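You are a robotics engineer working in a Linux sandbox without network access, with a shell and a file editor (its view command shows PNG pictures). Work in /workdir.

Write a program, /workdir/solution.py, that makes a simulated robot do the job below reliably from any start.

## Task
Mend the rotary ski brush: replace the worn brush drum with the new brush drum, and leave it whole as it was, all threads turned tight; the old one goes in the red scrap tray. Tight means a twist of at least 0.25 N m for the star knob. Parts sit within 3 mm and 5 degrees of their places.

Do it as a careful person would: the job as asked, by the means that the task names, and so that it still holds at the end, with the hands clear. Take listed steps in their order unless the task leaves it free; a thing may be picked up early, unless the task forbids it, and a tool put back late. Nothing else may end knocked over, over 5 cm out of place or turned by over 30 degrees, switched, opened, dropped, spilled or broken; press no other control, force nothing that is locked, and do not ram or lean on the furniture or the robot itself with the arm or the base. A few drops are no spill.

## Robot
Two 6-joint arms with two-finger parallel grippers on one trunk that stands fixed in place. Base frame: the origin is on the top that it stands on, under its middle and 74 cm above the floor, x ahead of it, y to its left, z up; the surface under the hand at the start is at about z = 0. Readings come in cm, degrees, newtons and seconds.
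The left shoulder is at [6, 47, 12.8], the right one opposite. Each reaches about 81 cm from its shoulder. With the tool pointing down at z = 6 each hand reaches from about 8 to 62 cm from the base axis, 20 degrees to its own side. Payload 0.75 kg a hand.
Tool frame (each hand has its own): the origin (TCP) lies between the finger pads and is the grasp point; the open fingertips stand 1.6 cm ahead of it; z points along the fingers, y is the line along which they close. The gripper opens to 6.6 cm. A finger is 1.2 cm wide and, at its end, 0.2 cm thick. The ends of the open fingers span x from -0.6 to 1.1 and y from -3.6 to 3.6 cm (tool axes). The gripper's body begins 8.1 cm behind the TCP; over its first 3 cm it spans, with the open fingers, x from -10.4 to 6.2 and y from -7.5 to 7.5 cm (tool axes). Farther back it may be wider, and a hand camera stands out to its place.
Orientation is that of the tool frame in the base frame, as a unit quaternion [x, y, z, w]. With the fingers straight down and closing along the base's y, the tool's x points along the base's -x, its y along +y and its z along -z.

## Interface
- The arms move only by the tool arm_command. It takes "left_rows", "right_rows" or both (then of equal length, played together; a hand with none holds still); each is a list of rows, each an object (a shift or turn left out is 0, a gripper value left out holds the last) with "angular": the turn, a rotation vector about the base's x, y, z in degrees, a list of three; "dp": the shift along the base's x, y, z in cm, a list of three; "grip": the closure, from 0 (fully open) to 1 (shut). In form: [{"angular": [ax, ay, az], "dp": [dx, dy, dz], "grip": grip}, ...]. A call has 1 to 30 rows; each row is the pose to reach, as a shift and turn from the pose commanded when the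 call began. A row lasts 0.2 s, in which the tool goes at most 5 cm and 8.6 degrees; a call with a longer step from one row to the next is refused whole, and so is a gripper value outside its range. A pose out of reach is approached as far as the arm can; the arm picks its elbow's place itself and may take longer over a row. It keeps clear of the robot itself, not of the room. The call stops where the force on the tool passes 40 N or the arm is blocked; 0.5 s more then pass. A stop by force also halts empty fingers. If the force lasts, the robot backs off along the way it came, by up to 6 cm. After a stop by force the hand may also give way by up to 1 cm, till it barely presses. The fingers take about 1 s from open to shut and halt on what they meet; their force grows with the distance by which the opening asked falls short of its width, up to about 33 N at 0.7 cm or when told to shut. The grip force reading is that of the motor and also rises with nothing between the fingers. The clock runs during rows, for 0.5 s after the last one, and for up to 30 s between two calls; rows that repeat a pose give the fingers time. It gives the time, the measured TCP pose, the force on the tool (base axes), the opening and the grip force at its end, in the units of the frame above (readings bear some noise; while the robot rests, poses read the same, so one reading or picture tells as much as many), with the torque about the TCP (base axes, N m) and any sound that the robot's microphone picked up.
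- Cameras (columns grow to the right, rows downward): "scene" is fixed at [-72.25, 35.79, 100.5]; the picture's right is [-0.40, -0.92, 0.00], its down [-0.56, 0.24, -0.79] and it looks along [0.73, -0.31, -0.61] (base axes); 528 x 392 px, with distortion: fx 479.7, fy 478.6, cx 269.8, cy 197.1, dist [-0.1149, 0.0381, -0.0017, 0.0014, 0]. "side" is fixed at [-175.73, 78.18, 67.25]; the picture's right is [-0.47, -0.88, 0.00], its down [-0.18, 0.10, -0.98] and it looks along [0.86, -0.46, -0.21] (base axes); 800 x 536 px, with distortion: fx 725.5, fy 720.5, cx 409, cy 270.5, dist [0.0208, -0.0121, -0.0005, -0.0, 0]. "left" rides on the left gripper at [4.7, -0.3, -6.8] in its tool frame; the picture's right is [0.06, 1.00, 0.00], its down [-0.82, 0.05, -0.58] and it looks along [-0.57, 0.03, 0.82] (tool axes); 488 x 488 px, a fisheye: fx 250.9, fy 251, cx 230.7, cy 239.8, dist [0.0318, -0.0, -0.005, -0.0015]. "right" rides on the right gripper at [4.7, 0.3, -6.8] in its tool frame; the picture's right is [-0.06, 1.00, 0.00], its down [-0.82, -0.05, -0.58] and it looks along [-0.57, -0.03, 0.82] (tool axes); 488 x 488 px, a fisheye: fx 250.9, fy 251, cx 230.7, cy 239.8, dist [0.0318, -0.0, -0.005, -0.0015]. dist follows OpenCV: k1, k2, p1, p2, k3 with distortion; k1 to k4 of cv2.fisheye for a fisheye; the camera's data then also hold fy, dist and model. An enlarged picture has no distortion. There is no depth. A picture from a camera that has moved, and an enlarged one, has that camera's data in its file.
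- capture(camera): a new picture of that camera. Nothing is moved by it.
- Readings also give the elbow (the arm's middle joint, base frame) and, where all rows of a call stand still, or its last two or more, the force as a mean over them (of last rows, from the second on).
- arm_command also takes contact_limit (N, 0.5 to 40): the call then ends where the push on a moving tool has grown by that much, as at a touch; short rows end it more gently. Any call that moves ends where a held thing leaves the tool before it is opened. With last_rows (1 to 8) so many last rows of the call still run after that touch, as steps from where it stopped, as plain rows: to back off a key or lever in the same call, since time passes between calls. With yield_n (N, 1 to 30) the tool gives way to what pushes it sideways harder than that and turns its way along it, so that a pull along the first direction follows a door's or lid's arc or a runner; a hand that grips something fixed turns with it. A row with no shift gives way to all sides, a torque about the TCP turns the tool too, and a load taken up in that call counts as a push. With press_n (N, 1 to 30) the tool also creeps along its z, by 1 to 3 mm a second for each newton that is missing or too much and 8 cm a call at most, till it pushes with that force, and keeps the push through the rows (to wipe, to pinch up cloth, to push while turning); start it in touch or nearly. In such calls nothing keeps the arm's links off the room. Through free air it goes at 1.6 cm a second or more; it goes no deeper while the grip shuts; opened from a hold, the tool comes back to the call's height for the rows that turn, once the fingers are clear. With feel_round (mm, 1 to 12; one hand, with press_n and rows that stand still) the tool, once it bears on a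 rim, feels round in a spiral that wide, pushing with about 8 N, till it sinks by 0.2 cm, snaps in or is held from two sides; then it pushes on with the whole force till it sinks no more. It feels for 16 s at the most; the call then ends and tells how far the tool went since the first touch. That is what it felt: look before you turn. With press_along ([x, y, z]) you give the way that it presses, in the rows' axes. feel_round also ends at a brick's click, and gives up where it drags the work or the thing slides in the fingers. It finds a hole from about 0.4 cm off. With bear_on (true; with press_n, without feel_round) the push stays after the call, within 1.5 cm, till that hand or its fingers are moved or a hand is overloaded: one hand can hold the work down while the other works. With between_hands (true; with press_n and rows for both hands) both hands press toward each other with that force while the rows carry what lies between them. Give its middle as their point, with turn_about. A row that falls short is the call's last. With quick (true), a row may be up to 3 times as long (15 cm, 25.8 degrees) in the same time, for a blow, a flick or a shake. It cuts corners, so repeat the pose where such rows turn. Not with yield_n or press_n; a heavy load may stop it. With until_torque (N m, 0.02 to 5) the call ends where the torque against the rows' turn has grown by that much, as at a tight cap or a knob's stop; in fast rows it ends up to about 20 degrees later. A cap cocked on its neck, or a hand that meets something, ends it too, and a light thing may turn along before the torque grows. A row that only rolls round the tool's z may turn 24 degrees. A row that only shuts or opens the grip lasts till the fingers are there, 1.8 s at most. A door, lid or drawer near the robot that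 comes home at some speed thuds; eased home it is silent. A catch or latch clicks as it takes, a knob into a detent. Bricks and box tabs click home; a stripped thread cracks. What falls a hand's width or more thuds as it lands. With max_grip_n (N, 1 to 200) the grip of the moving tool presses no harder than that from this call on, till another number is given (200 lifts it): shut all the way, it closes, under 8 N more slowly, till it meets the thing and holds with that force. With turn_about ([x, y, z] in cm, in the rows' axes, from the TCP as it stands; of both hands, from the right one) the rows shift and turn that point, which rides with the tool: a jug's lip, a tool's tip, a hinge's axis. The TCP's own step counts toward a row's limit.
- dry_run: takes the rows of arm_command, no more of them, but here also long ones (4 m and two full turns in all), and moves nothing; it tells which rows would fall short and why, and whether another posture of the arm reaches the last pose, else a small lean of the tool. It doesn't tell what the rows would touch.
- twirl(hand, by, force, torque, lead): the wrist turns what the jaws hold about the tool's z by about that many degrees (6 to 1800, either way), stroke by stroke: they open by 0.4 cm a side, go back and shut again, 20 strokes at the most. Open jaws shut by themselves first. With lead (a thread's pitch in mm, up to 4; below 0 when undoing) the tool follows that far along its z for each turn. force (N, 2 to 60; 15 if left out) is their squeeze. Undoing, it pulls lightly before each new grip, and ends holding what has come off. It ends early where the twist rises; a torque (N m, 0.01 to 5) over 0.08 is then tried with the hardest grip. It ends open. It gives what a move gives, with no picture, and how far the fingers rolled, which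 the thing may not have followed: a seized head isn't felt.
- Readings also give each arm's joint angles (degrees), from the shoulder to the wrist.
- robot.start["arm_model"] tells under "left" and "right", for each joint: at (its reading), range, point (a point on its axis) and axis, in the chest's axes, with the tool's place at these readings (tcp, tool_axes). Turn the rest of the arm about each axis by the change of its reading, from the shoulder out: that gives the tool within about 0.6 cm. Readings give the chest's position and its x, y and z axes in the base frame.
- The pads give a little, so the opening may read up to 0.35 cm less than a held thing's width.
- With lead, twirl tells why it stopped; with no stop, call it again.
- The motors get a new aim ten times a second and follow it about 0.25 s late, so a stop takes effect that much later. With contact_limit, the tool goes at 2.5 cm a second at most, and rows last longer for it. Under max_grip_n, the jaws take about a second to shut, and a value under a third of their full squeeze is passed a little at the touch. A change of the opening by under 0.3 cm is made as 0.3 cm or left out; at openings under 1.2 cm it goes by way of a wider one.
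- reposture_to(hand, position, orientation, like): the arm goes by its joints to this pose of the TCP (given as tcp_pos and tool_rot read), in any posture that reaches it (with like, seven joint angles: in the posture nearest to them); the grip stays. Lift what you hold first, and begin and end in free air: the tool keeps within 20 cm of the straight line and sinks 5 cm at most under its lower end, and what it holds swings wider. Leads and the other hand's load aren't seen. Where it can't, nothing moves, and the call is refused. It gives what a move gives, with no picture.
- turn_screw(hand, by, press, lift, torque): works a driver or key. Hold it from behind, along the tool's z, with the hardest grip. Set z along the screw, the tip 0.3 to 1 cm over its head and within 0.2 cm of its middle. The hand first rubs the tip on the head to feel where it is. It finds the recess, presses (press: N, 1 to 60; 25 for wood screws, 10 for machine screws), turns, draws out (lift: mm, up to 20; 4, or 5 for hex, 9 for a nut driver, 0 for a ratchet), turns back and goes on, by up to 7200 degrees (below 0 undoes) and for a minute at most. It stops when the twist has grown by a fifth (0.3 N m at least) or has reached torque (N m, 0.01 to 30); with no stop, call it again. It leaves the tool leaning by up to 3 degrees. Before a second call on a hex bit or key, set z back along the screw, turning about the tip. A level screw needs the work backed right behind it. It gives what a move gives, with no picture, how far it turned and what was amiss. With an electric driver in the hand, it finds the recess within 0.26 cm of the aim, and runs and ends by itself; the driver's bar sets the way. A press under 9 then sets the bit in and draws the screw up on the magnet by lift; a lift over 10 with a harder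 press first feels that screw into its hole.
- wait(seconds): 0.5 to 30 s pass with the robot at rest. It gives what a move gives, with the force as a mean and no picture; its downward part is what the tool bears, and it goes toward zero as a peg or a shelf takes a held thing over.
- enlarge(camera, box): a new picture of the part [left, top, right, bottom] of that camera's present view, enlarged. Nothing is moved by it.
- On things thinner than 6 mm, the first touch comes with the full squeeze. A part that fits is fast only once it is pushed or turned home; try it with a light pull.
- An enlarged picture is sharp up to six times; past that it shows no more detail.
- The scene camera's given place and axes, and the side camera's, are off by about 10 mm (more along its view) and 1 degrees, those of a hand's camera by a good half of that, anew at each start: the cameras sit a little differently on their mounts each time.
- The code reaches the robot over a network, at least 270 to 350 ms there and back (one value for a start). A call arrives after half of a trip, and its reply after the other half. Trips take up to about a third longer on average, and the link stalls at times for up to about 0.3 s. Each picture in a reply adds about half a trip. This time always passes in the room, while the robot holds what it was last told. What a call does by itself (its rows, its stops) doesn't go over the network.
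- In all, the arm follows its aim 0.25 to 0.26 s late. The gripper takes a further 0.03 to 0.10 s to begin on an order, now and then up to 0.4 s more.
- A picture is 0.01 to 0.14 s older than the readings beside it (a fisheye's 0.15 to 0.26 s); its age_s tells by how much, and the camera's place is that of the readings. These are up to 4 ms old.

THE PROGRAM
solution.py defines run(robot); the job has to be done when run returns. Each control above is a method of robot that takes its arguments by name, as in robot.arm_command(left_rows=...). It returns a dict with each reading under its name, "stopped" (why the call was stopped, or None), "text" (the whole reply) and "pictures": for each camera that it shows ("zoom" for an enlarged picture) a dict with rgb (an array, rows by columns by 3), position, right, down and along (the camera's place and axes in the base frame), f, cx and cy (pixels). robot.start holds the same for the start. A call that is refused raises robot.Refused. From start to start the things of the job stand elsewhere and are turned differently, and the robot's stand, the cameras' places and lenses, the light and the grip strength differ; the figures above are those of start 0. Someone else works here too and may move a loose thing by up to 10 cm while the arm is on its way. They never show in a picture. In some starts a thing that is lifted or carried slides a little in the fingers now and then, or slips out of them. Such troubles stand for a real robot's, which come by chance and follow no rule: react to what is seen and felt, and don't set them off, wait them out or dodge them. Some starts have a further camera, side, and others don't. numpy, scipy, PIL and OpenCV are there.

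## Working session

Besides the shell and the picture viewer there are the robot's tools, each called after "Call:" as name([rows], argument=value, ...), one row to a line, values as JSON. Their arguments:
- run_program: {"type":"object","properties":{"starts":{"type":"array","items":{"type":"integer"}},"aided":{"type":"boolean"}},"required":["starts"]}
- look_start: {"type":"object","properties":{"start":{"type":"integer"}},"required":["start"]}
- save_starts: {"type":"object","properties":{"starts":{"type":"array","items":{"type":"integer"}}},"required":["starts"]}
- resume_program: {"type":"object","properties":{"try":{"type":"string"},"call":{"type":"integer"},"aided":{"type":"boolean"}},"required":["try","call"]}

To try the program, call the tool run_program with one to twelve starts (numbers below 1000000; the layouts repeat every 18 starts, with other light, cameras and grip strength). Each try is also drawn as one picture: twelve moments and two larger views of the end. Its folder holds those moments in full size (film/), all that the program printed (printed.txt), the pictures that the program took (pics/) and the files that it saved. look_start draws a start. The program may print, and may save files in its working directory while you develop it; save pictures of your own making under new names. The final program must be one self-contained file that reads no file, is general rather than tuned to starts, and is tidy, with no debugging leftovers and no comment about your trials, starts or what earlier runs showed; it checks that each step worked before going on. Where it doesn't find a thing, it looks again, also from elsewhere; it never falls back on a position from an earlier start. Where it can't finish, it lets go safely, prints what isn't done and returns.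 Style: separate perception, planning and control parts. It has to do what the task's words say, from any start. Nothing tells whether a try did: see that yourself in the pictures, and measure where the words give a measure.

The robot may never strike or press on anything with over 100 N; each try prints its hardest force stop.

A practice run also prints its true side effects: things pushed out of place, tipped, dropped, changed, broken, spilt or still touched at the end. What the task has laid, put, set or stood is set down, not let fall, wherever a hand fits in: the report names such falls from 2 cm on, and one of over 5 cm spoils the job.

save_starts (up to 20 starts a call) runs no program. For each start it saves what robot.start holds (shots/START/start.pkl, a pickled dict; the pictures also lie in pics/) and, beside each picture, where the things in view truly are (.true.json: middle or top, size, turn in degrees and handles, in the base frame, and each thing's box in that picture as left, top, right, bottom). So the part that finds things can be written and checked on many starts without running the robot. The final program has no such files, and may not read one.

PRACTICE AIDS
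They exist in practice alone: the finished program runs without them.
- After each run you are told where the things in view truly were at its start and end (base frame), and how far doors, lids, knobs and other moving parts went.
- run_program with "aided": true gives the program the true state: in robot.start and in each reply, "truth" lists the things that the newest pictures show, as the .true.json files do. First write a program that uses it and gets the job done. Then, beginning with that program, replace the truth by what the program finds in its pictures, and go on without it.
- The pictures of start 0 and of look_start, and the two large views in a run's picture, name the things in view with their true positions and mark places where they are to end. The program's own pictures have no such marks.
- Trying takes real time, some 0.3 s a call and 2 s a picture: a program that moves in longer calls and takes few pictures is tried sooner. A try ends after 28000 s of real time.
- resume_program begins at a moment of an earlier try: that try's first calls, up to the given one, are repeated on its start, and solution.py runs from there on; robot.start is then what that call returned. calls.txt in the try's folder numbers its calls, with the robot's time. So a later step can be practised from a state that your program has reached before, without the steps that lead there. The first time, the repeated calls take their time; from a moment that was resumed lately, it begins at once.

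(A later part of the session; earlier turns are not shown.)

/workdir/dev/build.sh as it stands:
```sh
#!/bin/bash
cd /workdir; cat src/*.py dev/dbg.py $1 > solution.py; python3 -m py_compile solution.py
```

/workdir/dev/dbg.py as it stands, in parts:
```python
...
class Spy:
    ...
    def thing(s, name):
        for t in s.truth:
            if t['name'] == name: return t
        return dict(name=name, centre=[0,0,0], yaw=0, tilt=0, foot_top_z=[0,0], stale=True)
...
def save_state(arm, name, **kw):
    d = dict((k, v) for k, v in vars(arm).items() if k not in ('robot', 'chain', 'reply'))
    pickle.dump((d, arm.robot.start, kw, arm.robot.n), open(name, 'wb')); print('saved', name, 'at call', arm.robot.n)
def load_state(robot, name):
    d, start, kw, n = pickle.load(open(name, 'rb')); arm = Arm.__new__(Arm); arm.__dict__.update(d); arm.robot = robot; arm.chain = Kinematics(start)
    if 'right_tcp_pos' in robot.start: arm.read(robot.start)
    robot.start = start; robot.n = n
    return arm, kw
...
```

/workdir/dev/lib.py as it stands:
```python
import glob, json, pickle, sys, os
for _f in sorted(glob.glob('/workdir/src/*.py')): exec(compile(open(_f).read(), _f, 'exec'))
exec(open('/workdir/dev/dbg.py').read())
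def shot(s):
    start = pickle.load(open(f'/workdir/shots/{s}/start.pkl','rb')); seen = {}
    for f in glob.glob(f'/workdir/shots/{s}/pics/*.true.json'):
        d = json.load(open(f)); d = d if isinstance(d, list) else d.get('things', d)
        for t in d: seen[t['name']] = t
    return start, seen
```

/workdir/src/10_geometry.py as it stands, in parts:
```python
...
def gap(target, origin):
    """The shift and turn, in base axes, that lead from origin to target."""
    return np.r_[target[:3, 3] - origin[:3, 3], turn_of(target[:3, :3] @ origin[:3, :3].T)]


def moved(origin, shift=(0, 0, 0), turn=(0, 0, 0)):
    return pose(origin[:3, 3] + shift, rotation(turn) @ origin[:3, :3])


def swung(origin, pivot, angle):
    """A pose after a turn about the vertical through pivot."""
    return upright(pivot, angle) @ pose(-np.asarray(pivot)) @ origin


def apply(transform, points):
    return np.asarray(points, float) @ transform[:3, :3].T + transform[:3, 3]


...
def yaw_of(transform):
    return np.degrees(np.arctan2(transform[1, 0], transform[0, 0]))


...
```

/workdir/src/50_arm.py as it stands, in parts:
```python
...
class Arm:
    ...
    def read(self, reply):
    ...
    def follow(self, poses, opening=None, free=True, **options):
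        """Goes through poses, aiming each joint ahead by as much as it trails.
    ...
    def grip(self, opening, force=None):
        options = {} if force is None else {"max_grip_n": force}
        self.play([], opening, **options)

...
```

Call:
resume_program(try="021_start3", call=397, aided=true)

```text
start 3: the program ran to its end; ended at 862 s after 55 calls; force stops 0; side effects: none; picture: runs/022_start3/film.png
truly, at the start (base frame, cm): new brush drum middle [16.2, -36.3, 3.5], turned 112.0 degrees; clamp disc middle [3.5, -16.3, 10.4], turned -45.0 degrees; dust guard middle [4.4, -15.4, 7.8], turned -45.0 degrees; star knob middle [3.5, -16.3, 13.5], turned -45.0 degrees; worn brush drum middle [3.5, -16.3, 6.3], turned -45.0 degrees; scrap top [24.4, -24.6, 0.4], turned 66.0 degrees; red scrap tray middle [24.4, -24.6, 1.5], turned 66.0 degrees; leaflet middle [41.3, -4.0, 13.3], turned -38.0 degrees; brush stand middle [3.5, -16.3, 6.6], turned -45.0 degrees
truly, at the end (base frame, cm): new brush drum middle [3.3, -16.4, 6.3], turned 76.0 degrees; clamp disc middle [3.4, -16.4, 10.4], turned -49.0 degrees; dust guard middle [4.2, -15.5, 7.8], turned -43.0 degrees; star knob middle [3.3, -16.3, 13.6], turned -108.0 degrees; worn brush drum middle [24.5, -24.4, 3.9], turned -44.0 degrees; scrap top [24.4, -24.6, 0.4], turned 66.0 degrees; brush stand middle [3.3, -16.3, 6.6], turned -43.0 degrees; red scrap tray middle [24.4, -24.6, 1.5], turned 66.0 degrees; leaflet middle [41.3, -4.0, 13.3], turned -38.0 degrees
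 0
22 turned err [ 0.1  -0.06 -0.04 -0.26] F [5.  5.1 2.1] Tz 0.14 w 3.55 t 802.3 | 73.0 12.7 | -43.0 [3.3, -16.3] -43.0 0
   return err [-0.02  0.01 -0.03  0.23] F [-1.2 -5.7  0.3] Tz -0.14 w 5.35 t 805.2 | 73.0 12.7 | -43.0 [3.3, -16.3] -43.0 0
23 turned err [ 0.06  0.   -0.07  0.4 ] F [3.5 7.6 0.1] Tz 0.18 w 3.55 t 808.6 | 13.0 12.6 | -43.0 [3.3, -16.3] -43.0 0
   return err [ 0.   -0.03 -0.03  0.13] F [-1.1 -6.1 -0.5] Tz -0.13 w 5.35 t 811.5 | 13.0 12.6 | -43.0 [3.3, -16.3] -43.0 0
24 turned err [ 0.06 -0.03 -0.1  -0.15] F [3.2 8.  0.1] Tz 0.11 w 3.55 t 814.9 | -47.0 12.6 | -43.0 [3.3, -16.3] -43.0 0
   return err [ 0.   -0.1   0.03 -0.13] F [-1.1 -4.8  0.1] Tz -0.14 w 5.35 t 817.8 | -47.0 12.6 | -43.0 [3.3, -16.3] -43.0 0
25 turned err [ 0.02  0.03 -0.02 -0.28] F [ 3.2 10.3 -1.2] Tz 0.2 w 3.55 t 821.2 | -107.0 12.6 | -43.0 [3.3, -16.3] -43.0 0
   return err [ 0.05  0.03 -0.08  0.05] F [-1.2 -6.3 -0.5] Tz -0.14 w 5.35 t 824.2 | -107.0 12.6 | -43.0 [3.3, -16.3] -43.0 0
26 turned err [ 0.08 -0.06 -0.13  0.32] F [ 4.1  8.4 -1.6] Tz 0.14 w 3.55 t 827.3 | -167.0 12.6 | -43.0 [3.3, -16.3] -43.0 0
   return err [-0.1  -0.08  0.05  0.02] F [-1.3 -6.3 -0.8] Tz -0.09 w 5.35 t 830.2 | -167.0 12.6 | -43.0 [3.3, -16.3] -43.0 0
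27 turned err [-0.03  0.06 -0.05 -0.13] F [ 3.7 10.4  0.7] Tz 0.13 w 3.55 t 833.7 | 133.0 12.6 | -43.0 [3.3, -16.3] -43.0 0
   return err [-0.03  0.03 -0.02 -0.19] F [-1.4 -5.4  0. ] Tz -0.17 w 5.35 t 836.7 | 133.0 12.6 | -43.0 [3.3, -16.3] -43.0 0
28 turned err [ 0.04  0.   -0.06  0.04] F [ 3.  11.5 -1.7] Tz 0.12 w 3.55 t 840.1 | 73.0 12.5 | -43.0 [3.3, -16.3] -43.0 0
   return err [-0.02  0.    0.08  0.16] F [-1.4 -5.5 -0.8] Tz -0.12 w 5.35 t 843.0 | 73.0 12.5 | -43.0 [3.3, -16.3] -43.0 0
29 turned err [ 0.05 -0.01  0.02  0.17] F [3.8 6.  1.3] Tz 0.14 w 3.57 t 846.3 | 13.0 12.5 | -43.0 [3.3, -16.3] -43.0 0
   return err [ 0.02  0.01  0.01 -0.1 ] F [-0.2 -6.2 -1.4] Tz -0.14 w 5.35 t 849.2 | 13.0 12.5 | -43.0 [3.3, -16.3] -43.0 0
30 turned err [ 0.04 -0.04 -0.02  0.11] F [4.1 3.7 1.2] Tz 0.14 w 3.57 t 852.7 | -47.0 12.5 | -43.0 [3.3, -16.3] -43.0 0
   return err [-0.06  0.05  0.09 -0.08] F [-1.4 -5.8 -1. ] Tz -0.15 w 5.37 t 855.7 | -47.0 12.5 | -43.0 [3.3, -16.3] -43.0 0
31 turned err [ 0.02  0.03  0.02 -0.36] F [2.4 9.7 0.6] Tz 0.17 w 3.57 t 859.1 | -108.0 12.5 | -43.0 [3.3, -16.3] -43.0 0
   return err [ 0.03 -0.02 -0.07  0.03] F [-2.2 -6.7 -0.3] Tz -0.13 w 5.37 t 862.1 | -108.0 12.5 | -43.0 [3.3, -16.3] -43.0 0
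saved state.pkl at call 344
```

```bash
cd /workdir; cut -c1-190 runs/022_start3/printed.txt | head -40;  tail -1 runs/022_start3/calls.txt
```

```text
5 turned err [-0.02 -0.    0.32  0.31] F [3.1 5.  3.7] Tz 0.17 w 3.54 t 694.4 | 17.0 13.0 | -43.0 [3.3, -16.3] -43.0 0
   return err [-0.04 -0.04  0.01 -0.04] F [-0.9 -5.8 -0.8] Tz -0.15 w 5.44 t 697.3 | 17.0 13.0 | -43.0 [3.3, -16.3] -43.0 0
6 turned err [-0.03 -0.02  0.02  0.6 ] F [ 4.   5.9 -0.3] Tz 0.16 w 3.54 t 700.6 | -43.0 13.0 | -43.0 [3.3, -16.3] -43.0 0
   return err [ 0.05  0.06  0.04 -0.28] F [-0.7 -6.2 -0.8] Tz -0.11 w 5.44 t 703.6 | -43.0 13.0 | -43.0 [3.3, -16.3] -43.0 0
7 turned err [ 0.06 -0.08 -0.02  0.44] F [4.6 4.4 0.7] Tz 0.16 w 3.54 t 706.9 | -103.0 13.0 | -43.0 [3.3, -16.3] -43.0 0
   return err [-0.07  0.01  0.07 -0.05] F [-1.5 -5.7 -1.1] Tz -0.1 w 5.44 t 709.8 | -103.0 13.0 | -43.0 [3.3, -16.3] -43.0 0
8 turned err [-0.04 -0.04 -0.    0.16] F [ 3.6  5.8 -0.2] Tz 0.12 w 3.55 t 713.1 | -163.0 13.0 | -43.0 [3.3, -16.3] -43.0 0
   return err [ 0.1   0.1   0.09 -0.01] F [-1.1 -7.2 -0.3] Tz -0.13 w 5.44 t 716.1 | -164.0 13.0 | -43.0 [3.3, -16.3] -43.0 0
9 turned err [ 0.07 -0.1   0.03 -0.07] F [4.3 3.6 2.1] Tz 0.14 w 3.54 t 719.5 | 136.0 12.9 | -43.0 [3.3, -16.3] -43.0 0
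   return err [-0.06 -0.03 -0.06 -0.15] F [-1.  -6.1 -1.3] Tz -0.18 w 5.44 t 722.4 | 136.0 12.9 | -43.0 [3.3, -16.3] -43.0 0
10 turned err [ 0.01 -0.05 -0.    0.46] F [5.2 6.  0. ] Tz 0.19 w 3.55 t 725.5 | 76.0 12.9 | -43.0 [3.3, -16.3] -43.0 0
   return err [-0.01  0.04  0.02  0.01] F [-1.8 -5.8 -1.3] Tz -0.14 w 5.44 t 728.7 | 76.0 12.9 | -43.0 [3.3, -16.3] -43.0 0
11 turned err [ 0.03 -0.03 -0.03  0.03] F [5.1 6.5 0.7] Tz 0.19 w 3.55 t 732.2 | 16.0 12.9 | -43.0 [3.3, -16.3] -43.0 0
   return err [-0.01 -0.02  0.03  0.14] F [-1.9 -6.1  0.2] Tz -0.14 w 5.44 t 735.6 | 15.0 12.9 | -43.0 [3.3, -16.3] -43.0 0
12 turned err [ 0.03 -0.03 -0.02 -0.03] F [3.8 6.5 0. ] Tz 0.17 w 3.54 t 739.1 | -45.0 12.9 | -43.0 [3.3, -16.3] -43.0 0
   return err [0.02 0.01 0.03 0.05] F [-0.5 -6.5 -0.5] Tz -0.12 w 5.44 t 742.0 | -45.0 12.9 | -43.0 [3.3, -16.3] -43.0 0
13 turned err [ 0.05 -0.03 -0.03  0.31] F [4.  6.5 0.5] Tz 0.16 w 3.55 t 745.3 | -105.0 12.8 | -43.0 [3.3, -16.3] -43.0 0
   return err [ 0.01  0.02 -0.02 -0.2 ] F [-1.8 -5.3 -0.3] Tz -0.14 w 5.35 t 748.5 | -106.0 12.9 | -43.0 [3.3, -16.3] -43.0 0
14 turned err [ 0.02 -0.01 -0.08  0.19] F [ 2.9  7.1 -0.5] Tz 0.14 w 3.55 t 751.8 | -165.0 12.8 | -43.0 [3.3, -16.3] -43.0 0
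   return err [-0.04 -0.05 -0.03 -0.1 ] F [-0.9 -6.1  0.6] Tz -0.12 w 5.35 t 754.7 | -165.0 12.8 | -43.0 [3.3, -16.3] -43.0 0
15 turned err [-0.01  0.01 -0.09  0.37] F [3.8 4.9 0.6] Tz 0.14 w 3.55 t 758.0 | 135.0 12.8 | -43.0 [3.3, -16.3] -43.0 0
   return err [-0.08  0.05 -0.02  0.14] F [-0.9 -5.8 -1.3] Tz -0.14 w 5.44 t 760.9 | 135.0 12.8 | -43.0 [3.3, -16.3] -43.0 0
16 turned err [-0.02  0.03 -0.09  0.45] F [ 3.2 11.7 -3.4] Tz 0.2 w 3.55 t 764.3 | 75.0 12.8 | -43.0 [3.3, -16.3] -43.0 0
   return err [ 0.   -0.   -0.02  0.09] F [-1.3 -6.4 -0.8] Tz -0.12 w 5.35 t 767.2 | 75.0 12.8 | -43.0 [3.3, -16.3] -43.0 0
17 turned err [ 0.04 -0.02 -0.06  0.39] F [3.2 4.8 0.6] Tz 0.17 w 3.55 t 770.6 | 15.0 12.8 | -43.0 [3.3, -16.3] -43.0 0
   return err [-0.09  0.02  0.03  0.18] F [-1.3 -5.9 -1.2] Tz -0.11 w 5.35 t 773.7 | 14.0 12.8 | -43.0 [3.3, -16.3] -43.0 0
18 turned err [-0.02  0.05 -0.05  0.57] F [ 3.3 10.2 -1.5] Tz 0.19 w 3.55 t 777.0 | -46.0 12.7 | -43.0 [3.3, -16.3] -43.0 0
   return err [ 0.1   0.01  0.02 -0.05] F [-1.1 -5.6 -0.9] Tz -0.11 w 5.35 t 780.1 | -46.0 12.7 | -43.0 [3.3, -16.3] -43.0 0
19 turned err [ 0.11 -0.12 -0.05  0.22] F [3.7 3.3 1.9] Tz 0.15 w 3.55 t 783.4 | -105.0 12.7 | -43.0 [3.3, -16.3] -43.0 0
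   return err [ 0.02  0.04 -0.   -0.27] F [-2.5 -5.4 -0.3] Tz -0.13 w 5.35 t 786.4 | -106.0 12.7 | -43.0 [3.3, -16.3] -43.0 0
20 turned err [ 0.07 -0.08 -0.06  0.34] F [4.9 6.8 0.9] Tz 0.12 w 3.55 t 789.9 | -166.0 12.7 | -43.0 [3.3, -16.3] -43.0 0
   return err [ 0.08  0.04  0.04 -0.03] F [-1.  -5.5 -1.5] Tz -0.11 w 5.35 t 792.8 | -166.0 12.7 | -43.0 [3.3, -16.3] -43.0 0
21 turned err [ 0.11 -0.08 -0.01  0.47] F [4.5 4.4 1.2] Tz 0.19 w 3.55 t 796.1 | 134.0 12.7 | -43.0 [3.3, -16.3] -43.0 0
   return err [0.07 0.01 0.   0.05] F [-1.1 -6.8 -0.8] Tz -0.15 w 5.35 t 799.0 | 133.0 12.7 | -43.0 [3.3, -16.3] -43.0 0
22 turned err [ 0.1  -0.06 -0.04 -0.26] F [5.  5.1 2.1] Tz 0.14 w 3.55 t 802.3 | 73.0 12.7 | -43.0 [3.3, -16.3] -43.0 0
   return err [-0.02  0.01 -0.03  0.23] F [-1.2 -5.7  0.3] Tz -0.14 w 5.35 t 805.2 | 73.0 12.7 | -43.0 [3.3, -16.3] -43.0 0
23 turned err [ 0.06  0.   -0.07  0.4 ] F [3.5 7.6 0.1] Tz 0.18 w 3.55 t 808.6 | 13.0 12.6 | -43.0 [3.3, -16.3] -43.0 0
   return err [ 0.   -0.03 -0.03  0.13] F [-1.1 -6.1 -0.5] Tz -0.13 w 5.35 t 811.5 | 13.0 12.6 | -43.0 [3.3, -16.3] -43.0 0
24 turned err [ 0.06 -0.03 -0.1  -0.15] F [3.2 8.  0.1] Tz 0.11 w 3.55 t 814.9 | -47.0 12.6 | -43.0 [3.3, -16.3] -43.0 0
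   return err [ 0.   -0.1   0.03 -0.13] F [-1.1 -4.8  0.1] Tz -0.14 w 5.35 t 817.8 | -47.0 12.6 | -43.0 [3.3, -16.3] -43.0 0
452 862.1 s arm_command
```

```bash
cd /workdir; cat > dev/e19.py <<'EOF'
def run(robot):
    robot = Spy(robot); arm, kw = load_state(robot, '/workdir/runs/022_start3/state.pkl'); stand = kw['stand']; held = kw['held']; a = kw['a']
    S = apply(stand, [0,0,13.2]); y0 = yaw_of(stand); L = 42
    def rep(tag, tgt):
        t = robot.thing('star knob'); s = robot.thing('brush stand'); g = robot.thing('dust guard')
        print(tag, 'err', gap(arm.pose, tgt)[[0,1,2,5]], 'F', arm.force, 'T', arm.torque, 'w', arm.opening, '|', t['yaw'], t['foot_top_z'][0], '|', g['yaw'], s['centre'][:2], s['yaw'], s['tilt'])
    for k in range(3):
        a = moved(a, [0,0,-0.021]); b = swung(a, S, -60)
        arm.follow([swung(a, S, -t) for t in np.arange(7.5, 60.1, 7.5)], 0, free=False); rep(f'{k+32} turned', b)
        arm.follow([swung(a, S, -t) for t in np.arange(52.5, -0.1, -7.5)], 5.4); rep('   return', a)
    save_state(arm, 'state.pkl', stand=stand, held=held, a=a)
    for k in range(5):
        a = moved(a, [0,0,-0.021]); arm.grip(0); done = False
        for t in np.arange(7.5, 60.1, 7.5):
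            b = swung(a, S, -t); arm.follow([b], free=False); rep(f'{k+35} {t}', b)
            if arm.torque[2] > 0.9 or abs(robot.thing('brush stand')['yaw'] + 43) > 6: done = True; break
        if done: break
        arm.follow([swung(a, S, -t) for t in np.arange(52.5, -0.1, -7.5)], 5.4); rep('   return', a)
    arm.grip(5.4); rep('open', a)
EOF
dev/build.sh dev/e19.py
```

```text
(no output)
```

Call:
resume_program(try="022_start3", call=452, aided=true)

```text
start 3: the program ran to its end; ended at 906 s after 25 calls; force stops 0; side effects: none; picture: runs/023_start3/film.png
truly, at the start (base frame, cm): new brush drum middle [16.2, -36.3, 3.5], turned 112.0 degrees; clamp disc middle [3.5, -16.3, 10.4], turned -45.0 degrees; dust guard middle [4.4, -15.4, 7.8], turned -45.0 degrees; star knob middle [3.5, -16.3, 13.5], turned -45.0 degrees; worn brush drum middle [3.5, -16.3, 6.3], turned -45.0 degrees; scrap top [24.4, -24.6, 0.4], turned 66.0 degrees; red scrap tray middle [24.4, -24.6, 1.5], turned 66.0 degrees; leaflet middle [41.3, -4.0, 13.3], turned -38.0 degrees; brush stand middle [3.5, -16.3, 6.6], turned -45.0 degrees
truly, at the end (base frame, cm): new brush drum middle [3.5, -16.5, 6.3], turned 72.0 degrees; clamp disc middle [3.5, -16.5, 10.4], turned -53.0 degrees; dust guard middle [4.4, -15.7, 7.8], turned -47.0 degrees; star knob middle [3.5, -16.5, 13.5], turned -27.0 degrees; worn brush drum middle [24.5, -24.4, 3.9], turned -44.0 degrees; scrap top [24.4, -24.6, 0.4], turned 66.0 degrees; brush stand middle [3.5, -16.5, 6.6], turned -47.0 degrees; red scrap tray middle [24.4, -24.6, 1.5], turned 66.0 degrees; leaflet middle [41.3, -4.0, 13.3], turned -38.0 degrees
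-6.   0.5] T [ 0.06  0.   -0.13] w 5.35 | 133.0 12.4 | -43.0 [3.3, -16.3] -43.0 0
34 turned err [ 0.07 -0.06 -0.03 -0.06] F [ 4.   8.6 -0.9] T [-0.32 -0.01  0.14] w 3.57 | 73.0 12.4 | -43.0 [3.3, -16.3] -43.0 0
   return err [-0.12 -0.02  0.02  0.08] F [-0.9 -5.6  0. ] T [ 0.06 -0.01 -0.12] w 5.37 | 73.0 12.4 | -43.0 [3.3, -16.3] -43.0 0
saved state.pkl at call 350
35 7.5 err [-0.09 -0.    0.04  0.58] F [2.5 6.5 0.9] T [-0.02  0.    0.16] w 3.55 | 65.0 12.4 | -43.0 [3.3, -16.3] -43.0 0
35 15.0 err [-0.06 -0.    0.03  0.49] F [2.2 7.  0.2] T [ 0.02 -0.09  0.19] w 3.55 | 58.0 12.4 | -43.0 [3.3, -16.3] -43.0 0
35 22.5 err [-0.05  0.01  0.02  0.55] F [ 2.3  6.7 -0.2] T [0.06 0.03 0.18] w 3.55 | 51.0 12.4 | -43.0 [3.3, -16.3] -43.0 0
35 30.0 err [-0.06  0.01  0.01  0.37] F [ 1.3  9.2 -0.6] T [-0.11  0.    0.14] w 3.55 | 43.0 12.4 | -43.0 [3.3, -16.3] -43.0 0
35 37.5 err [-0.07  0.04 -0.    0.07] F [1.1 9.7 0. ] T [-0.28 -0.08  0.23] w 3.55 | 35.0 12.4 | -43.0 [3.3, -16.3] -43.0 0
35 45.0 err [-0.06  0.04 -0.01 -0.1 ] F [ 1.8 11.2 -2. ] T [-0.05  0.13  0.18] w 3.55 | 28.0 12.4 | -43.0 [3.3, -16.3] -43.0 0
35 52.5 err [-0.04  0.04 -0.01  0.04] F [ 3.7  9.6 -1.4] T [-0.34  0.04  0.25] w 3.55 | 20.0 12.4 | -43.0 [3.3, -16.3] -43.0 0
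35 60.0 err [-0.03  0.03 -0.04  0.29] F [ 2.9 11.9 -0.7] T [-0.15 -0.04  0.25] w 3.55 | 13.0 12.4 | -43.0 [3.3, -16.3] -43.0 0
   return err [ 0.08  0.06  0.02 -0.09] F [-1.5 -6.  -1.1] T [ 0.03  0.04 -0.11] w 5.35 | 13.0 12.4 | -43.0 [3.3, -16.3] -43.0 0
36 7.5 err [0.1  0.05 0.05 0.61] F [2.4 7.  1.5] T [-0.11  0.03  0.33] w 3.57 | 6.0 12.4 | -43.0 [3.3, -16.3] -43.0 0
36 15.0 err [ 0.09 -0.    0.07  0.65] F [2.8 8.9 1.1] T [-0.28  0.01  0.46] w 3.57 | -1.0 12.4 | -43.0 [3.3, -16.3] -43.0 0
36 22.5 err [ 0.06 -0.01  0.06  0.55] F [3.3 7.  2.4] T [-0.15  0.07  0.56] w 3.55 | -8.0 12.4 | -43.0 [3.3, -16.3] -43.0 0
36 30.0 err [ 0.   -0.03  0.05  1.14] F [3.4 7.1 0.2] T [-0.01 -0.07  0.7 ] w 3.55 | -13.0 12.4 | -43.0 [3.3, -16.3] -43.0 0
36 37.5 err [-0.13 -0.04  0.02  1.21] F [2.9 9.4 0.8] T [-0.04 -0.08  0.79] w 3.55 | -16.0 12.4 | -43.0 [3.3, -16.3] -43.0 0
36 45.0 err [-0.12 -0.05  0.01  1.56] F [ 2.   8.5 -0.2] T [-0.1   0.08  0.9 ] w 3.57 | -21.0 12.4 | -44.0 [3.4, -16.4] -44.0 0
36 52.5 err [-0.06 -0.13 -0.01  1.41] F [ 4.1  9.7 -0.4] T [-0.18  0.07  0.96] w 3.6 | -27.0 12.4 | -47.0 [3.5, -16.5] -47.0 0
open err [ -0.1   -0.23  -0.04 -52.21] F [ 3.6  5.5 -0.2] T [-0.09 -0.05  0.16] w 5.38 | -27.0 12.4 | -47.0 [3.5, -16.5] -47.0 0
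```

```bash
cd /workdir; cut -c1-190 runs/023_start3/printed.txt | head -40;  tail -1 runs/023_start3/calls.txt
```

```text
32 turned err [ 0.08 -0.05 -0.1   0.01] F [ 2.1  9.7 -1.2] T [-0.24 -0.01  0.11] w 3.57 | -168.0 12.5 | -43.0 [3.3, -16.3] -43.0 0
   return err [ 0.03 -0.09 -0.07  0.01] F [-2.  -4.9 -0.7] T [ 0.05  0.01 -0.11] w 5.37 | -168.0 12.5 | -43.0 [3.3, -16.3] -43.0 0
33 turned err [ 0.03 -0.04 -0.13  0.52] F [ 3.2  9.6 -1.8] T [-0.21 -0.14  0.17] w 3.55 | 134.0 12.4 | -43.0 [3.3, -16.3] -43.0 0
   return err [0.01 0.07 0.   0.16] F [-1.5 -6.   0.5] T [ 0.06  0.   -0.13] w 5.35 | 133.0 12.4 | -43.0 [3.3, -16.3] -43.0 0
34 turned err [ 0.07 -0.06 -0.03 -0.06] F [ 4.   8.6 -0.9] T [-0.32 -0.01  0.14] w 3.57 | 73.0 12.4 | -43.0 [3.3, -16.3] -43.0 0
   return err [-0.12 -0.02  0.02  0.08] F [-0.9 -5.6  0. ] T [ 0.06 -0.01 -0.12] w 5.37 | 73.0 12.4 | -43.0 [3.3, -16.3] -43.0 0
saved state.pkl at call 350
35 7.5 err [-0.09 -0.    0.04  0.58] F [2.5 6.5 0.9] T [-0.02  0.    0.16] w 3.55 | 65.0 12.4 | -43.0 [3.3, -16.3] -43.0 0
35 15.0 err [-0.06 -0.    0.03  0.49] F [2.2 7.  0.2] T [ 0.02 -0.09  0.19] w 3.55 | 58.0 12.4 | -43.0 [3.3, -16.3] -43.0 0
35 22.5 err [-0.05  0.01  0.02  0.55] F [ 2.3  6.7 -0.2] T [0.06 0.03 0.18] w 3.55 | 51.0 12.4 | -43.0 [3.3, -16.3] -43.0 0
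35 30.0 err [-0.06  0.01  0.01  0.37] F [ 1.3  9.2 -0.6] T [-0.11  0.    0.14] w 3.55 | 43.0 12.4 | -43.0 [3.3, -16.3] -43.0 0
35 37.5 err [-0.07  0.04 -0.    0.07] F [1.1 9.7 0. ] T [-0.28 -0.08  0.23] w 3.55 | 35.0 12.4 | -43.0 [3.3, -16.3] -43.0 0
35 45.0 err [-0.06  0.04 -0.01 -0.1 ] F [ 1.8 11.2 -2. ] T [-0.05  0.13  0.18] w 3.55 | 28.0 12.4 | -43.0 [3.3, -16.3] -43.0 0
35 52.5 err [-0.04  0.04 -0.01  0.04] F [ 3.7  9.6 -1.4] T [-0.34  0.04  0.25] w 3.55 | 20.0 12.4 | -43.0 [3.3, -16.3] -43.0 0
35 60.0 err [-0.03  0.03 -0.04  0.29] F [ 2.9 11.9 -0.7] T [-0.15 -0.04  0.25] w 3.55 | 13.0 12.4 | -43.0 [3.3, -16.3] -43.0 0
   return err [ 0.08  0.06  0.02 -0.09] F [-1.5 -6.  -1.1] T [ 0.03  0.04 -0.11] w 5.35 | 13.0 12.4 | -43.0 [3.3, -16.3] -43.0 0
36 7.5 err [0.1  0.05 0.05 0.61] F [2.4 7.  1.5] T [-0.11  0.03  0.33] w 3.57 | 6.0 12.4 | -43.0 [3.3, -16.3] -43.0 0
36 15.0 err [ 0.09 -0.    0.07  0.65] F [2.8 8.9 1.1] T [-0.28  0.01  0.46] w 3.57 | -1.0 12.4 | -43.0 [3.3, -16.3] -43.0 0
36 22.5 err [ 0.06 -0.01  0.06  0.55] F [3.3 7.  2.4] T [-0.15  0.07  0.56] w 3.55 | -8.0 12.4 | -43.0 [3.3, -16.3] -43.0 0
36 30.0 err [ 0.   -0.03  0.05  1.14] F [3.4 7.1 0.2] T [-0.01 -0.07  0.7 ] w 3.55 | -13.0 12.4 | -43.0 [3.3, -16.3] -43.0 0
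36 37.5 err [-0.13 -0.04  0.02  1.21] F [2.9 9.4 0.8] T [-0.04 -0.08  0.79] w 3.55 | -16.0 12.4 | -43.0 [3.3, -16.3] -43.0 0
36 45.0 err [-0.12 -0.05  0.01  1.56] F [ 2.   8.5 -0.2] T [-0.1   0.08  0.9 ] w 3.57 | -21.0 12.4 | -44.0 [3.4, -16.4] -44.0 0
36 52.5 err [-0.06 -0.13 -0.01  1.41] F [ 4.1  9.7 -0.4] T [-0.18  0.07  0.96] w 3.6 | -27.0 12.4 | -47.0 [3.5, -16.5] -47.0 0
open err [ -0.1   -0.23  -0.04 -52.21] F [ 3.6  5.5 -0.2] T [-0.09 -0.05  0.16] w 5.38 | -27.0 12.4 | -47.0 [3.5, -16.5] -47.0 0
477 906.3 s arm_command
```

```bash
cd /workdir
cat dev/top.py; cat dev/e15.py; ls tmp | head -50; ls runs
```

```text
exec(open('/workdir/dev/lib.py').read())
tiles=[]
for s in range(18):
    start,seen=shot(s); v=View(start['pictures']['scene'])
    xs=np.arange(85,-25,-0.35); ys=np.arange(25,-75,-0.35)
    P=np.stack([*np.meshgrid(xs,ys,indexing='ij'),np.zeros((len(xs),len(ys)))],-1)
    im=cv2.remap(v.rgb[:,:,::-1],*np.moveaxis(v.project(P).astype(np.float32),-1,0),cv2.INTER_LINEAR)
    im=np.ascontiguousarray((255*(im/255.)**0.75).astype(np.uint8))
    px=lambda p:(int((25-p[1])/0.35),int((85-p[0])/0.35))
    for n,c in (('brush stand',(255,255,0)),('new brush drum',(255,0,0)),('red scrap tray',(0,0,255)),('leaflet',(0,255,255))):
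        if n in seen:
            t=seen[n]; T=upright(np.r_[t['centre'][:2],0],t['yaw']); a,b=t['size'][:2]
            cv2.polylines(im,[np.array([px(p) for p in apply(T,[(a/2,b/2,0),(-a/2,b/2,0),(-a/2,-b/2,0),(a/2,-b/2,0)])])],True,c,1)
    cv2.circle(im,px((6,-47)),3,(0,255,0),-1); cv2.circle(im,px((0,0)),3,(0,255,0),-1); cv2.putText(im,str(s),(3,16),0,0.6,(0,255,255),2); tiles.append(im)
cv2.imwrite('tmp/m.png',np.vstack([np.hstack(tiles[i:i+6]) for i in (0,6,12)]))
def run(robot):
    robot = Spy(robot); arm = Arm(robot); views = []
    print('fingers', calibrate_mount(arm, View(robot.start['pictures']['right'])), gap(arm.mount, arm.stated_mount), arm.pose[:3,3])
    keep(views, 'start', arm.view(robot.start['pictures']['right']))
    for p, az in (((42,-46,32), -60), ((36,-20,32), -60), ((16,-20,32), -20)):
        arm.swing(pose(p, leaning(az, 35)), 0); print(gap(arm.pose, pose(p, leaning(az, 35))), arm.sag)
        keep(views, str(p), arm.look())
    pickle.dump((views, robot.truth), open('views.pkl', 'wb'))
L.pkl
L2.pkl
L3.pkl
P.pkl
fr.png
m.png
m2.png
scenes0.png
scenes1.png
z.png
002_start1
003_start6
004_start6
005_start0
005_start1
005_start16
005_start6
006_start0
007_start6
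008_start3
009_start1
009_start3
009_start6
009_start9
010_start3
011_start3
012_start3
013_start1
013_start6
014_start3
015_start6
016_start3
017_start3
018_start0
018_start10
018_start12
018_start15
018_start16
018_start19
018_start2
018_start26
018_start31
018_start4
018_start7
018_start9
019_start3
020_start3
021_start3
022_start3
023_start3
```

```bash
cd /workdir; python3 dev/top.py; python3 - <<'EOF'
exec(open('/workdir/dev/lib.py').read())
for s in range(18):
    start, seen = shot(s)
    print(s, *[f"{n.split()[-1][:5]} {np.array(seen[n]['centre'][:2])} {seen[n]['yaw']:.0f}" if n in seen else n+' ?' for n in ('brush stand','new brush drum','red scrap tray','leaflet')], list(start['pictures']), sep=' | ')
EOF
```

```text
0 | brush stand ? | drum [12.2  0. ] -148 | tray [ 31.1 -26.8] 177 | leaflet ? | ['scene', 'right', 'left', 'side']
1 | brush stand ? | drum [ 32.2 -25.2] 38 | tray [ 19.6 -33.8] -115 | leaflet ? | ['scene', 'right', 'left', 'side']
2 | stand [ 10.6 -16.3] -45 | drum [ 49.7 -30.4] 180 | tray [ 34.3 -25.2] 67 | leafl [56.9 -8.5] -54 | ['scene', 'right', 'left', 'side']
3 | stand [  3.5 -16.3] -45 | drum [ 16.2 -36.3] 112 | tray [ 24.4 -24.6] 66 | leafl [41.3 -4. ] -38 | ['scene', 'right', 'left', 'side']
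4 | brush stand ? | drum [ 17.5 -20.1] 9 | tray [ 52.3 -27.9] 60 | leafl [32.8  7. ] -36 | ['scene', 'right', 'left', 'side']
5 | stand [ 10.6 -16.3] -45 | drum [ 25.4 -36.1] 178 | tray [ 32.5 -18.4] 20 | leaflet ? | ['scene', 'right', 'left', 'side']
6 | brush stand ? | drum [ 55.6 -25.6] 0 | tray [ 39.5 -21.8] -160 | leaflet ? | ['scene', 'right', 'left', 'side']
7 | brush stand ? | drum [ 15.4 -35.8] 41 | red scrap tray ? | leaflet ? | ['scene', 'right', 'left', 'side']
8 | stand [ 10.6 -16.3] -45 | drum [ 15.8 -29.5] -105 | tray [ 37.4 -26.5] -165 | leaflet ? | ['scene', 'right', 'left', 'side']
9 | stand [ 10.6 -16.3] -45 | drum [ 46.7 -31.5] 107 | tray [ 33.  -19.4] 17 | leaflet ? | ['scene', 'right', 'left', 'side']
10 | brush stand ? | drum [ 54.5 -29.7] 87 | tray [ 29.5 -37.1] -179 | leaflet ? | ['scene', 'right', 'left', 'side']
11 | brush stand ? | drum [ 40.  -30.8] 134 | tray [ 21.9 -27.8] 92 | leafl [ 50.4 -10.2] -43 | ['scene', 'right', 'left', 'side']
12 | brush stand ? | drum [ 28.7 -13.3] 94 | tray [ 33.2 -28. ] -155 | leaflet ? | ['scene', 'right', 'left', 'side']
13 | stand [ 10.6 -16.3] -45 | drum [ 48.  -27.9] 111 | tray [ 23.4 -30.3] -27 | leaflet ? | ['scene', 'right', 'left', 'side']
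14 | brush stand ? | drum [21.9 -6.1] 61 | tray [ 25.4 -32.7] 122 | leafl [57.7 -8.8] -47 | ['scene', 'right', 'left', 'side']
15 | stand [  7.1 -12.7] -45 | drum [ 33.  -26.3] -31 | tray [ 20.5 -33.1] -32 | leafl [39.1  2.8] -34 | ['scene', 'right', 'left', 'side']
16 | brush stand ? | drum [  6.1 -32.8] -57 | tray [ 26.9 -20.1] -141 | leaflet ? | ['scene', 'right', 'left', 'side']
17 | brush stand ? | drum [ 27.2 -15.3] 5 | tray [ 27.  -37.8] 24 | leaflet ? | ['scene', 'right', 'left', 'side']
```

View /workdir/tmp/m.png

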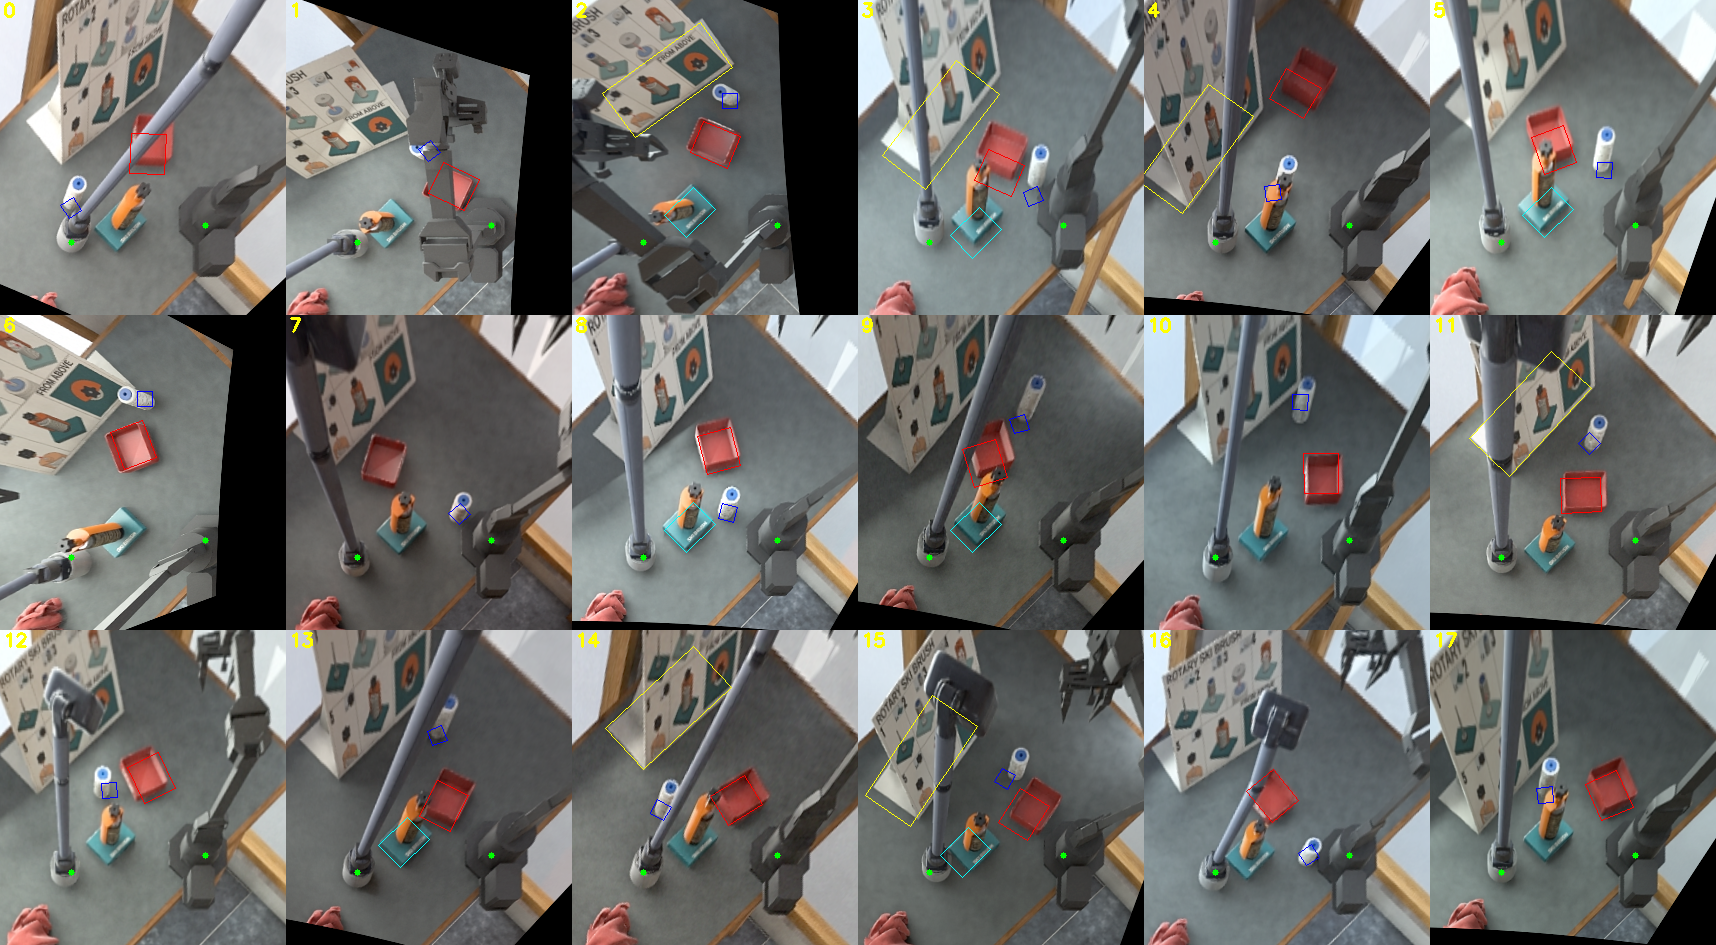

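```bash
cd /workdir; python3 - <<'EOF'
exec(open('/workdir/dev/lib.py').read())
start, seen = shot(3)
for k,v in seen.items(): print(v)
print(start['arm_model']['right'])
print([k for k in start])
for s in range(18):
    st,_ = shot(s); print(s, st['chest position'], st['right_tcp_pos'], st['arm_model']['right']['range'][0])
EOF
grep -h "would meet" -r runs/*/printed.txt | cut -c1-300 | head -5
```

```text
{'name': 'new brush drum', 'centre': [16.2, -36.3, 3.5], 'size': [5.4, 5.3, 7.0], 'yaw': 112.0, 'tilt': 0, 'foot_top_z': [0.0, 7.0]}
{'name': 'clamp disc', 'centre': [3.5, -16.3, 10.4], 'size': [4.4, 4.4, 1.2], 'yaw': -45.0, 'tilt': 0, 'foot_top_z': [9.8, 11.0]}
{'name': 'dust guard', 'centre': [4.4, -15.4, 7.8], 'size': [7.8, 5.4, 9.2], 'yaw': -45.0, 'tilt': 0, 'foot_top_z': [3.2, 12.4]}
{'name': 'star knob', 'centre': [3.5, -16.3, 13.5], 'size': [4.2, 3.6, 2.3], 'yaw': -45.0, 'tilt': 0, 'foot_top_z': [12.4, 14.7]}
{'name': 'worn brush drum', 'centre': [3.5, -16.3, 6.3], 'size': [5.4, 5.3, 7.0], 'yaw': -45.0, 'tilt': 0, 'foot_top_z': [2.8, 9.8]}
{'name': 'scrap', 'top': [24.4, -24.6, 0.4], 'size': [13.4, 11.4], 'yaw': 66.0}
{'name': 'red scrap tray', 'centre': [24.4, -24.6, 1.5], 'size': [14.0, 12.0, 3.0], 'yaw': 66.0, 'tilt': 0, 'foot_top_z': [0.0, 3.0]}
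{'name': 'leaflet', 'centre': [41.3, -4.0, 13.3], 'size': [42.0, 19.3, 26.5], 'yaw': -38.0, 'tilt': 0, 'foot_top_z': [0.0, 26.5], 'box': [-61, 33, 84, 258]}
{'name': 'brush stand', 'centre': [3.5, -16.3, 6.6], 'size': [14.0, 11.0, 13.2], 'yaw': -45.0, 'tilt': 0, 'foot_top_z': [0.0, 13.2]}
{'at': [27.28, -19.19, 0.0, 101.19, -0.13, 98.96, 27.1], 'range': [[-175.0, 175.0], [-104.0, 70.0], [0.0, 0.0], [2.0, 178.0], [-175.0, 175.0], [-105.0, 126.0], [-175.0, 175.0]], 'point': [[6.0, -47.0, -4.8], [6.0, -47.0, 0.0], [6.0, -47.0, 0.0], [2.23, -48.94, 30.29], [19.84, -39.87, 33.08], [28.64, -35.33, 34.47], [28.49, -35.43, 24.0]], 'axis': [[0.0, 0.0, 1.0], [-0.4583, 0.8888, 0.0], [0.0, 0.0, 0.0], [-0.4583, 0.8888, 0.0], [0.8802, 0.4538, 0.1392], [-0.458, 0.889, -0.0022], [-0.0138, -0.0097, -0.9999]], 'slides': [False, False, False, False, False, False, False], 'tcp': [28.37, -35.52, 14.5], 'tool_axes': [[-0.9999, -0.0018, 0.0131], [-0.002, 1.0, -0.0096], [-0.013, -0.0097, -0.9999]]}
['stopped', 'text', 't', 'left_tcp_pos', 'left_tool_rot', 'left_wrist_force', 'left_wrist_torque', 'left_grip_width', 'left_gripper_force', 'left_joint angles', 'left_elbow', 'right_tcp_pos', 'right_tool_rot', 'right_wrist_force', 'right_wrist_torque', 'right_grip_width', 'right_gripper_force', 'right_joint angles', 'right_elbow', 'chest position', 'chest axes', 'pictures', 'arm_model']
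0 [-0.01, -0.01, 12.82] [33.08, -45.22, 31.47] [-175.0, 175.0]
1 [0.0, -0.01, 12.79] [30.0, -47.02, 31.79] [-175.0, 175.0]
2 [-0.01, -0.0, 12.8] [29.02, -30.24, 33.21] [-175.0, 175.0]
3 [0.02, -0.0, 12.81] [28.38, -35.51, 27.31] [-175.0, 175.0]
4 [-0.01, -0.01, 12.8] [32.69, -49.94, 30.09] [-175.0, 175.0]
5 [-0.01, -0.0, 12.8] [22.82, -35.13, 37.18] [-175.0, 175.0]
6 [0.0, 0.0, 12.81] [26.74, -38.56, 37.98] [-175.0, 175.0]
7 [0.01, 0.0, 12.81] [28.09, -42.29, 34.77] [-175.0, 175.0]
8 [0.01, 0.01, 12.8] [25.29, -33.43, 35.93] [-175.0, 175.0]
9 [-0.0, 0.0, 12.81] [29.31, -37.65, 27.3] [-175.0, 175.0]
10 [-0.0, -0.0, 12.81] [36.54, -46.67, 32.2] [-175.0, 175.0]
11 [0.01, -0.01, 12.8] [32.52, -36.45, 31.3] [-175.0, 175.0]
12 [0.01, -0.0, 12.81] [36.82, -44.46, 27.23] [-175.0, 175.0]
13 [-0.01, -0.0, 12.8] [27.49, -31.6, 35.39] [-175.0, 175.0]
14 [0.0, 0.0, 12.8] [40.47, -44.04, 27.23] [-175.0, 175.0]
15 [0.01, 0.0, 12.8] [26.26, -36.06, 27.32] [-175.0, 175.0]
16 [-0.01, 0.01, 12.8] [30.46, -32.99, 35.53] [-175.0, 175.0]
17 [-0.01, -0.0, 12.8] [32.95, -45.53, 31.79] [-175.0, 175.0]
     ["right hand out of reach, approached as far as the arm can: row 9 (row 9: the arm would meet the robot's body; short by 2.6 cm and 5.0 degrees)"]
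     ["right hand out of reach, approached as far as the arm can: row 1 (row 1: the arm would meet the robot's body; short by 2.8 cm and 5.0 degrees)"]
     ["right hand out of reach, approached as far as the arm can: row 1 (row 1: the arm would meet the robot's body; short by 2.6 cm and 1.0 degrees)"]
     ["right hand out of reach, approached as far as the arm can: row 1 (row 1: the arm would meet the robot's body; short by 2.6 cm and 1.0 degrees)"]
20 78 [ 10.16 -27.44  16.  ]  row 1 (row 1: the arm would meet the robot's body; short by 1.0 cm and 2.0 degrees; no clear posture reaches the last pose from here; it does with the tool turned by [-9.0, 12.0, 0.0] degrees about the base axes)
```

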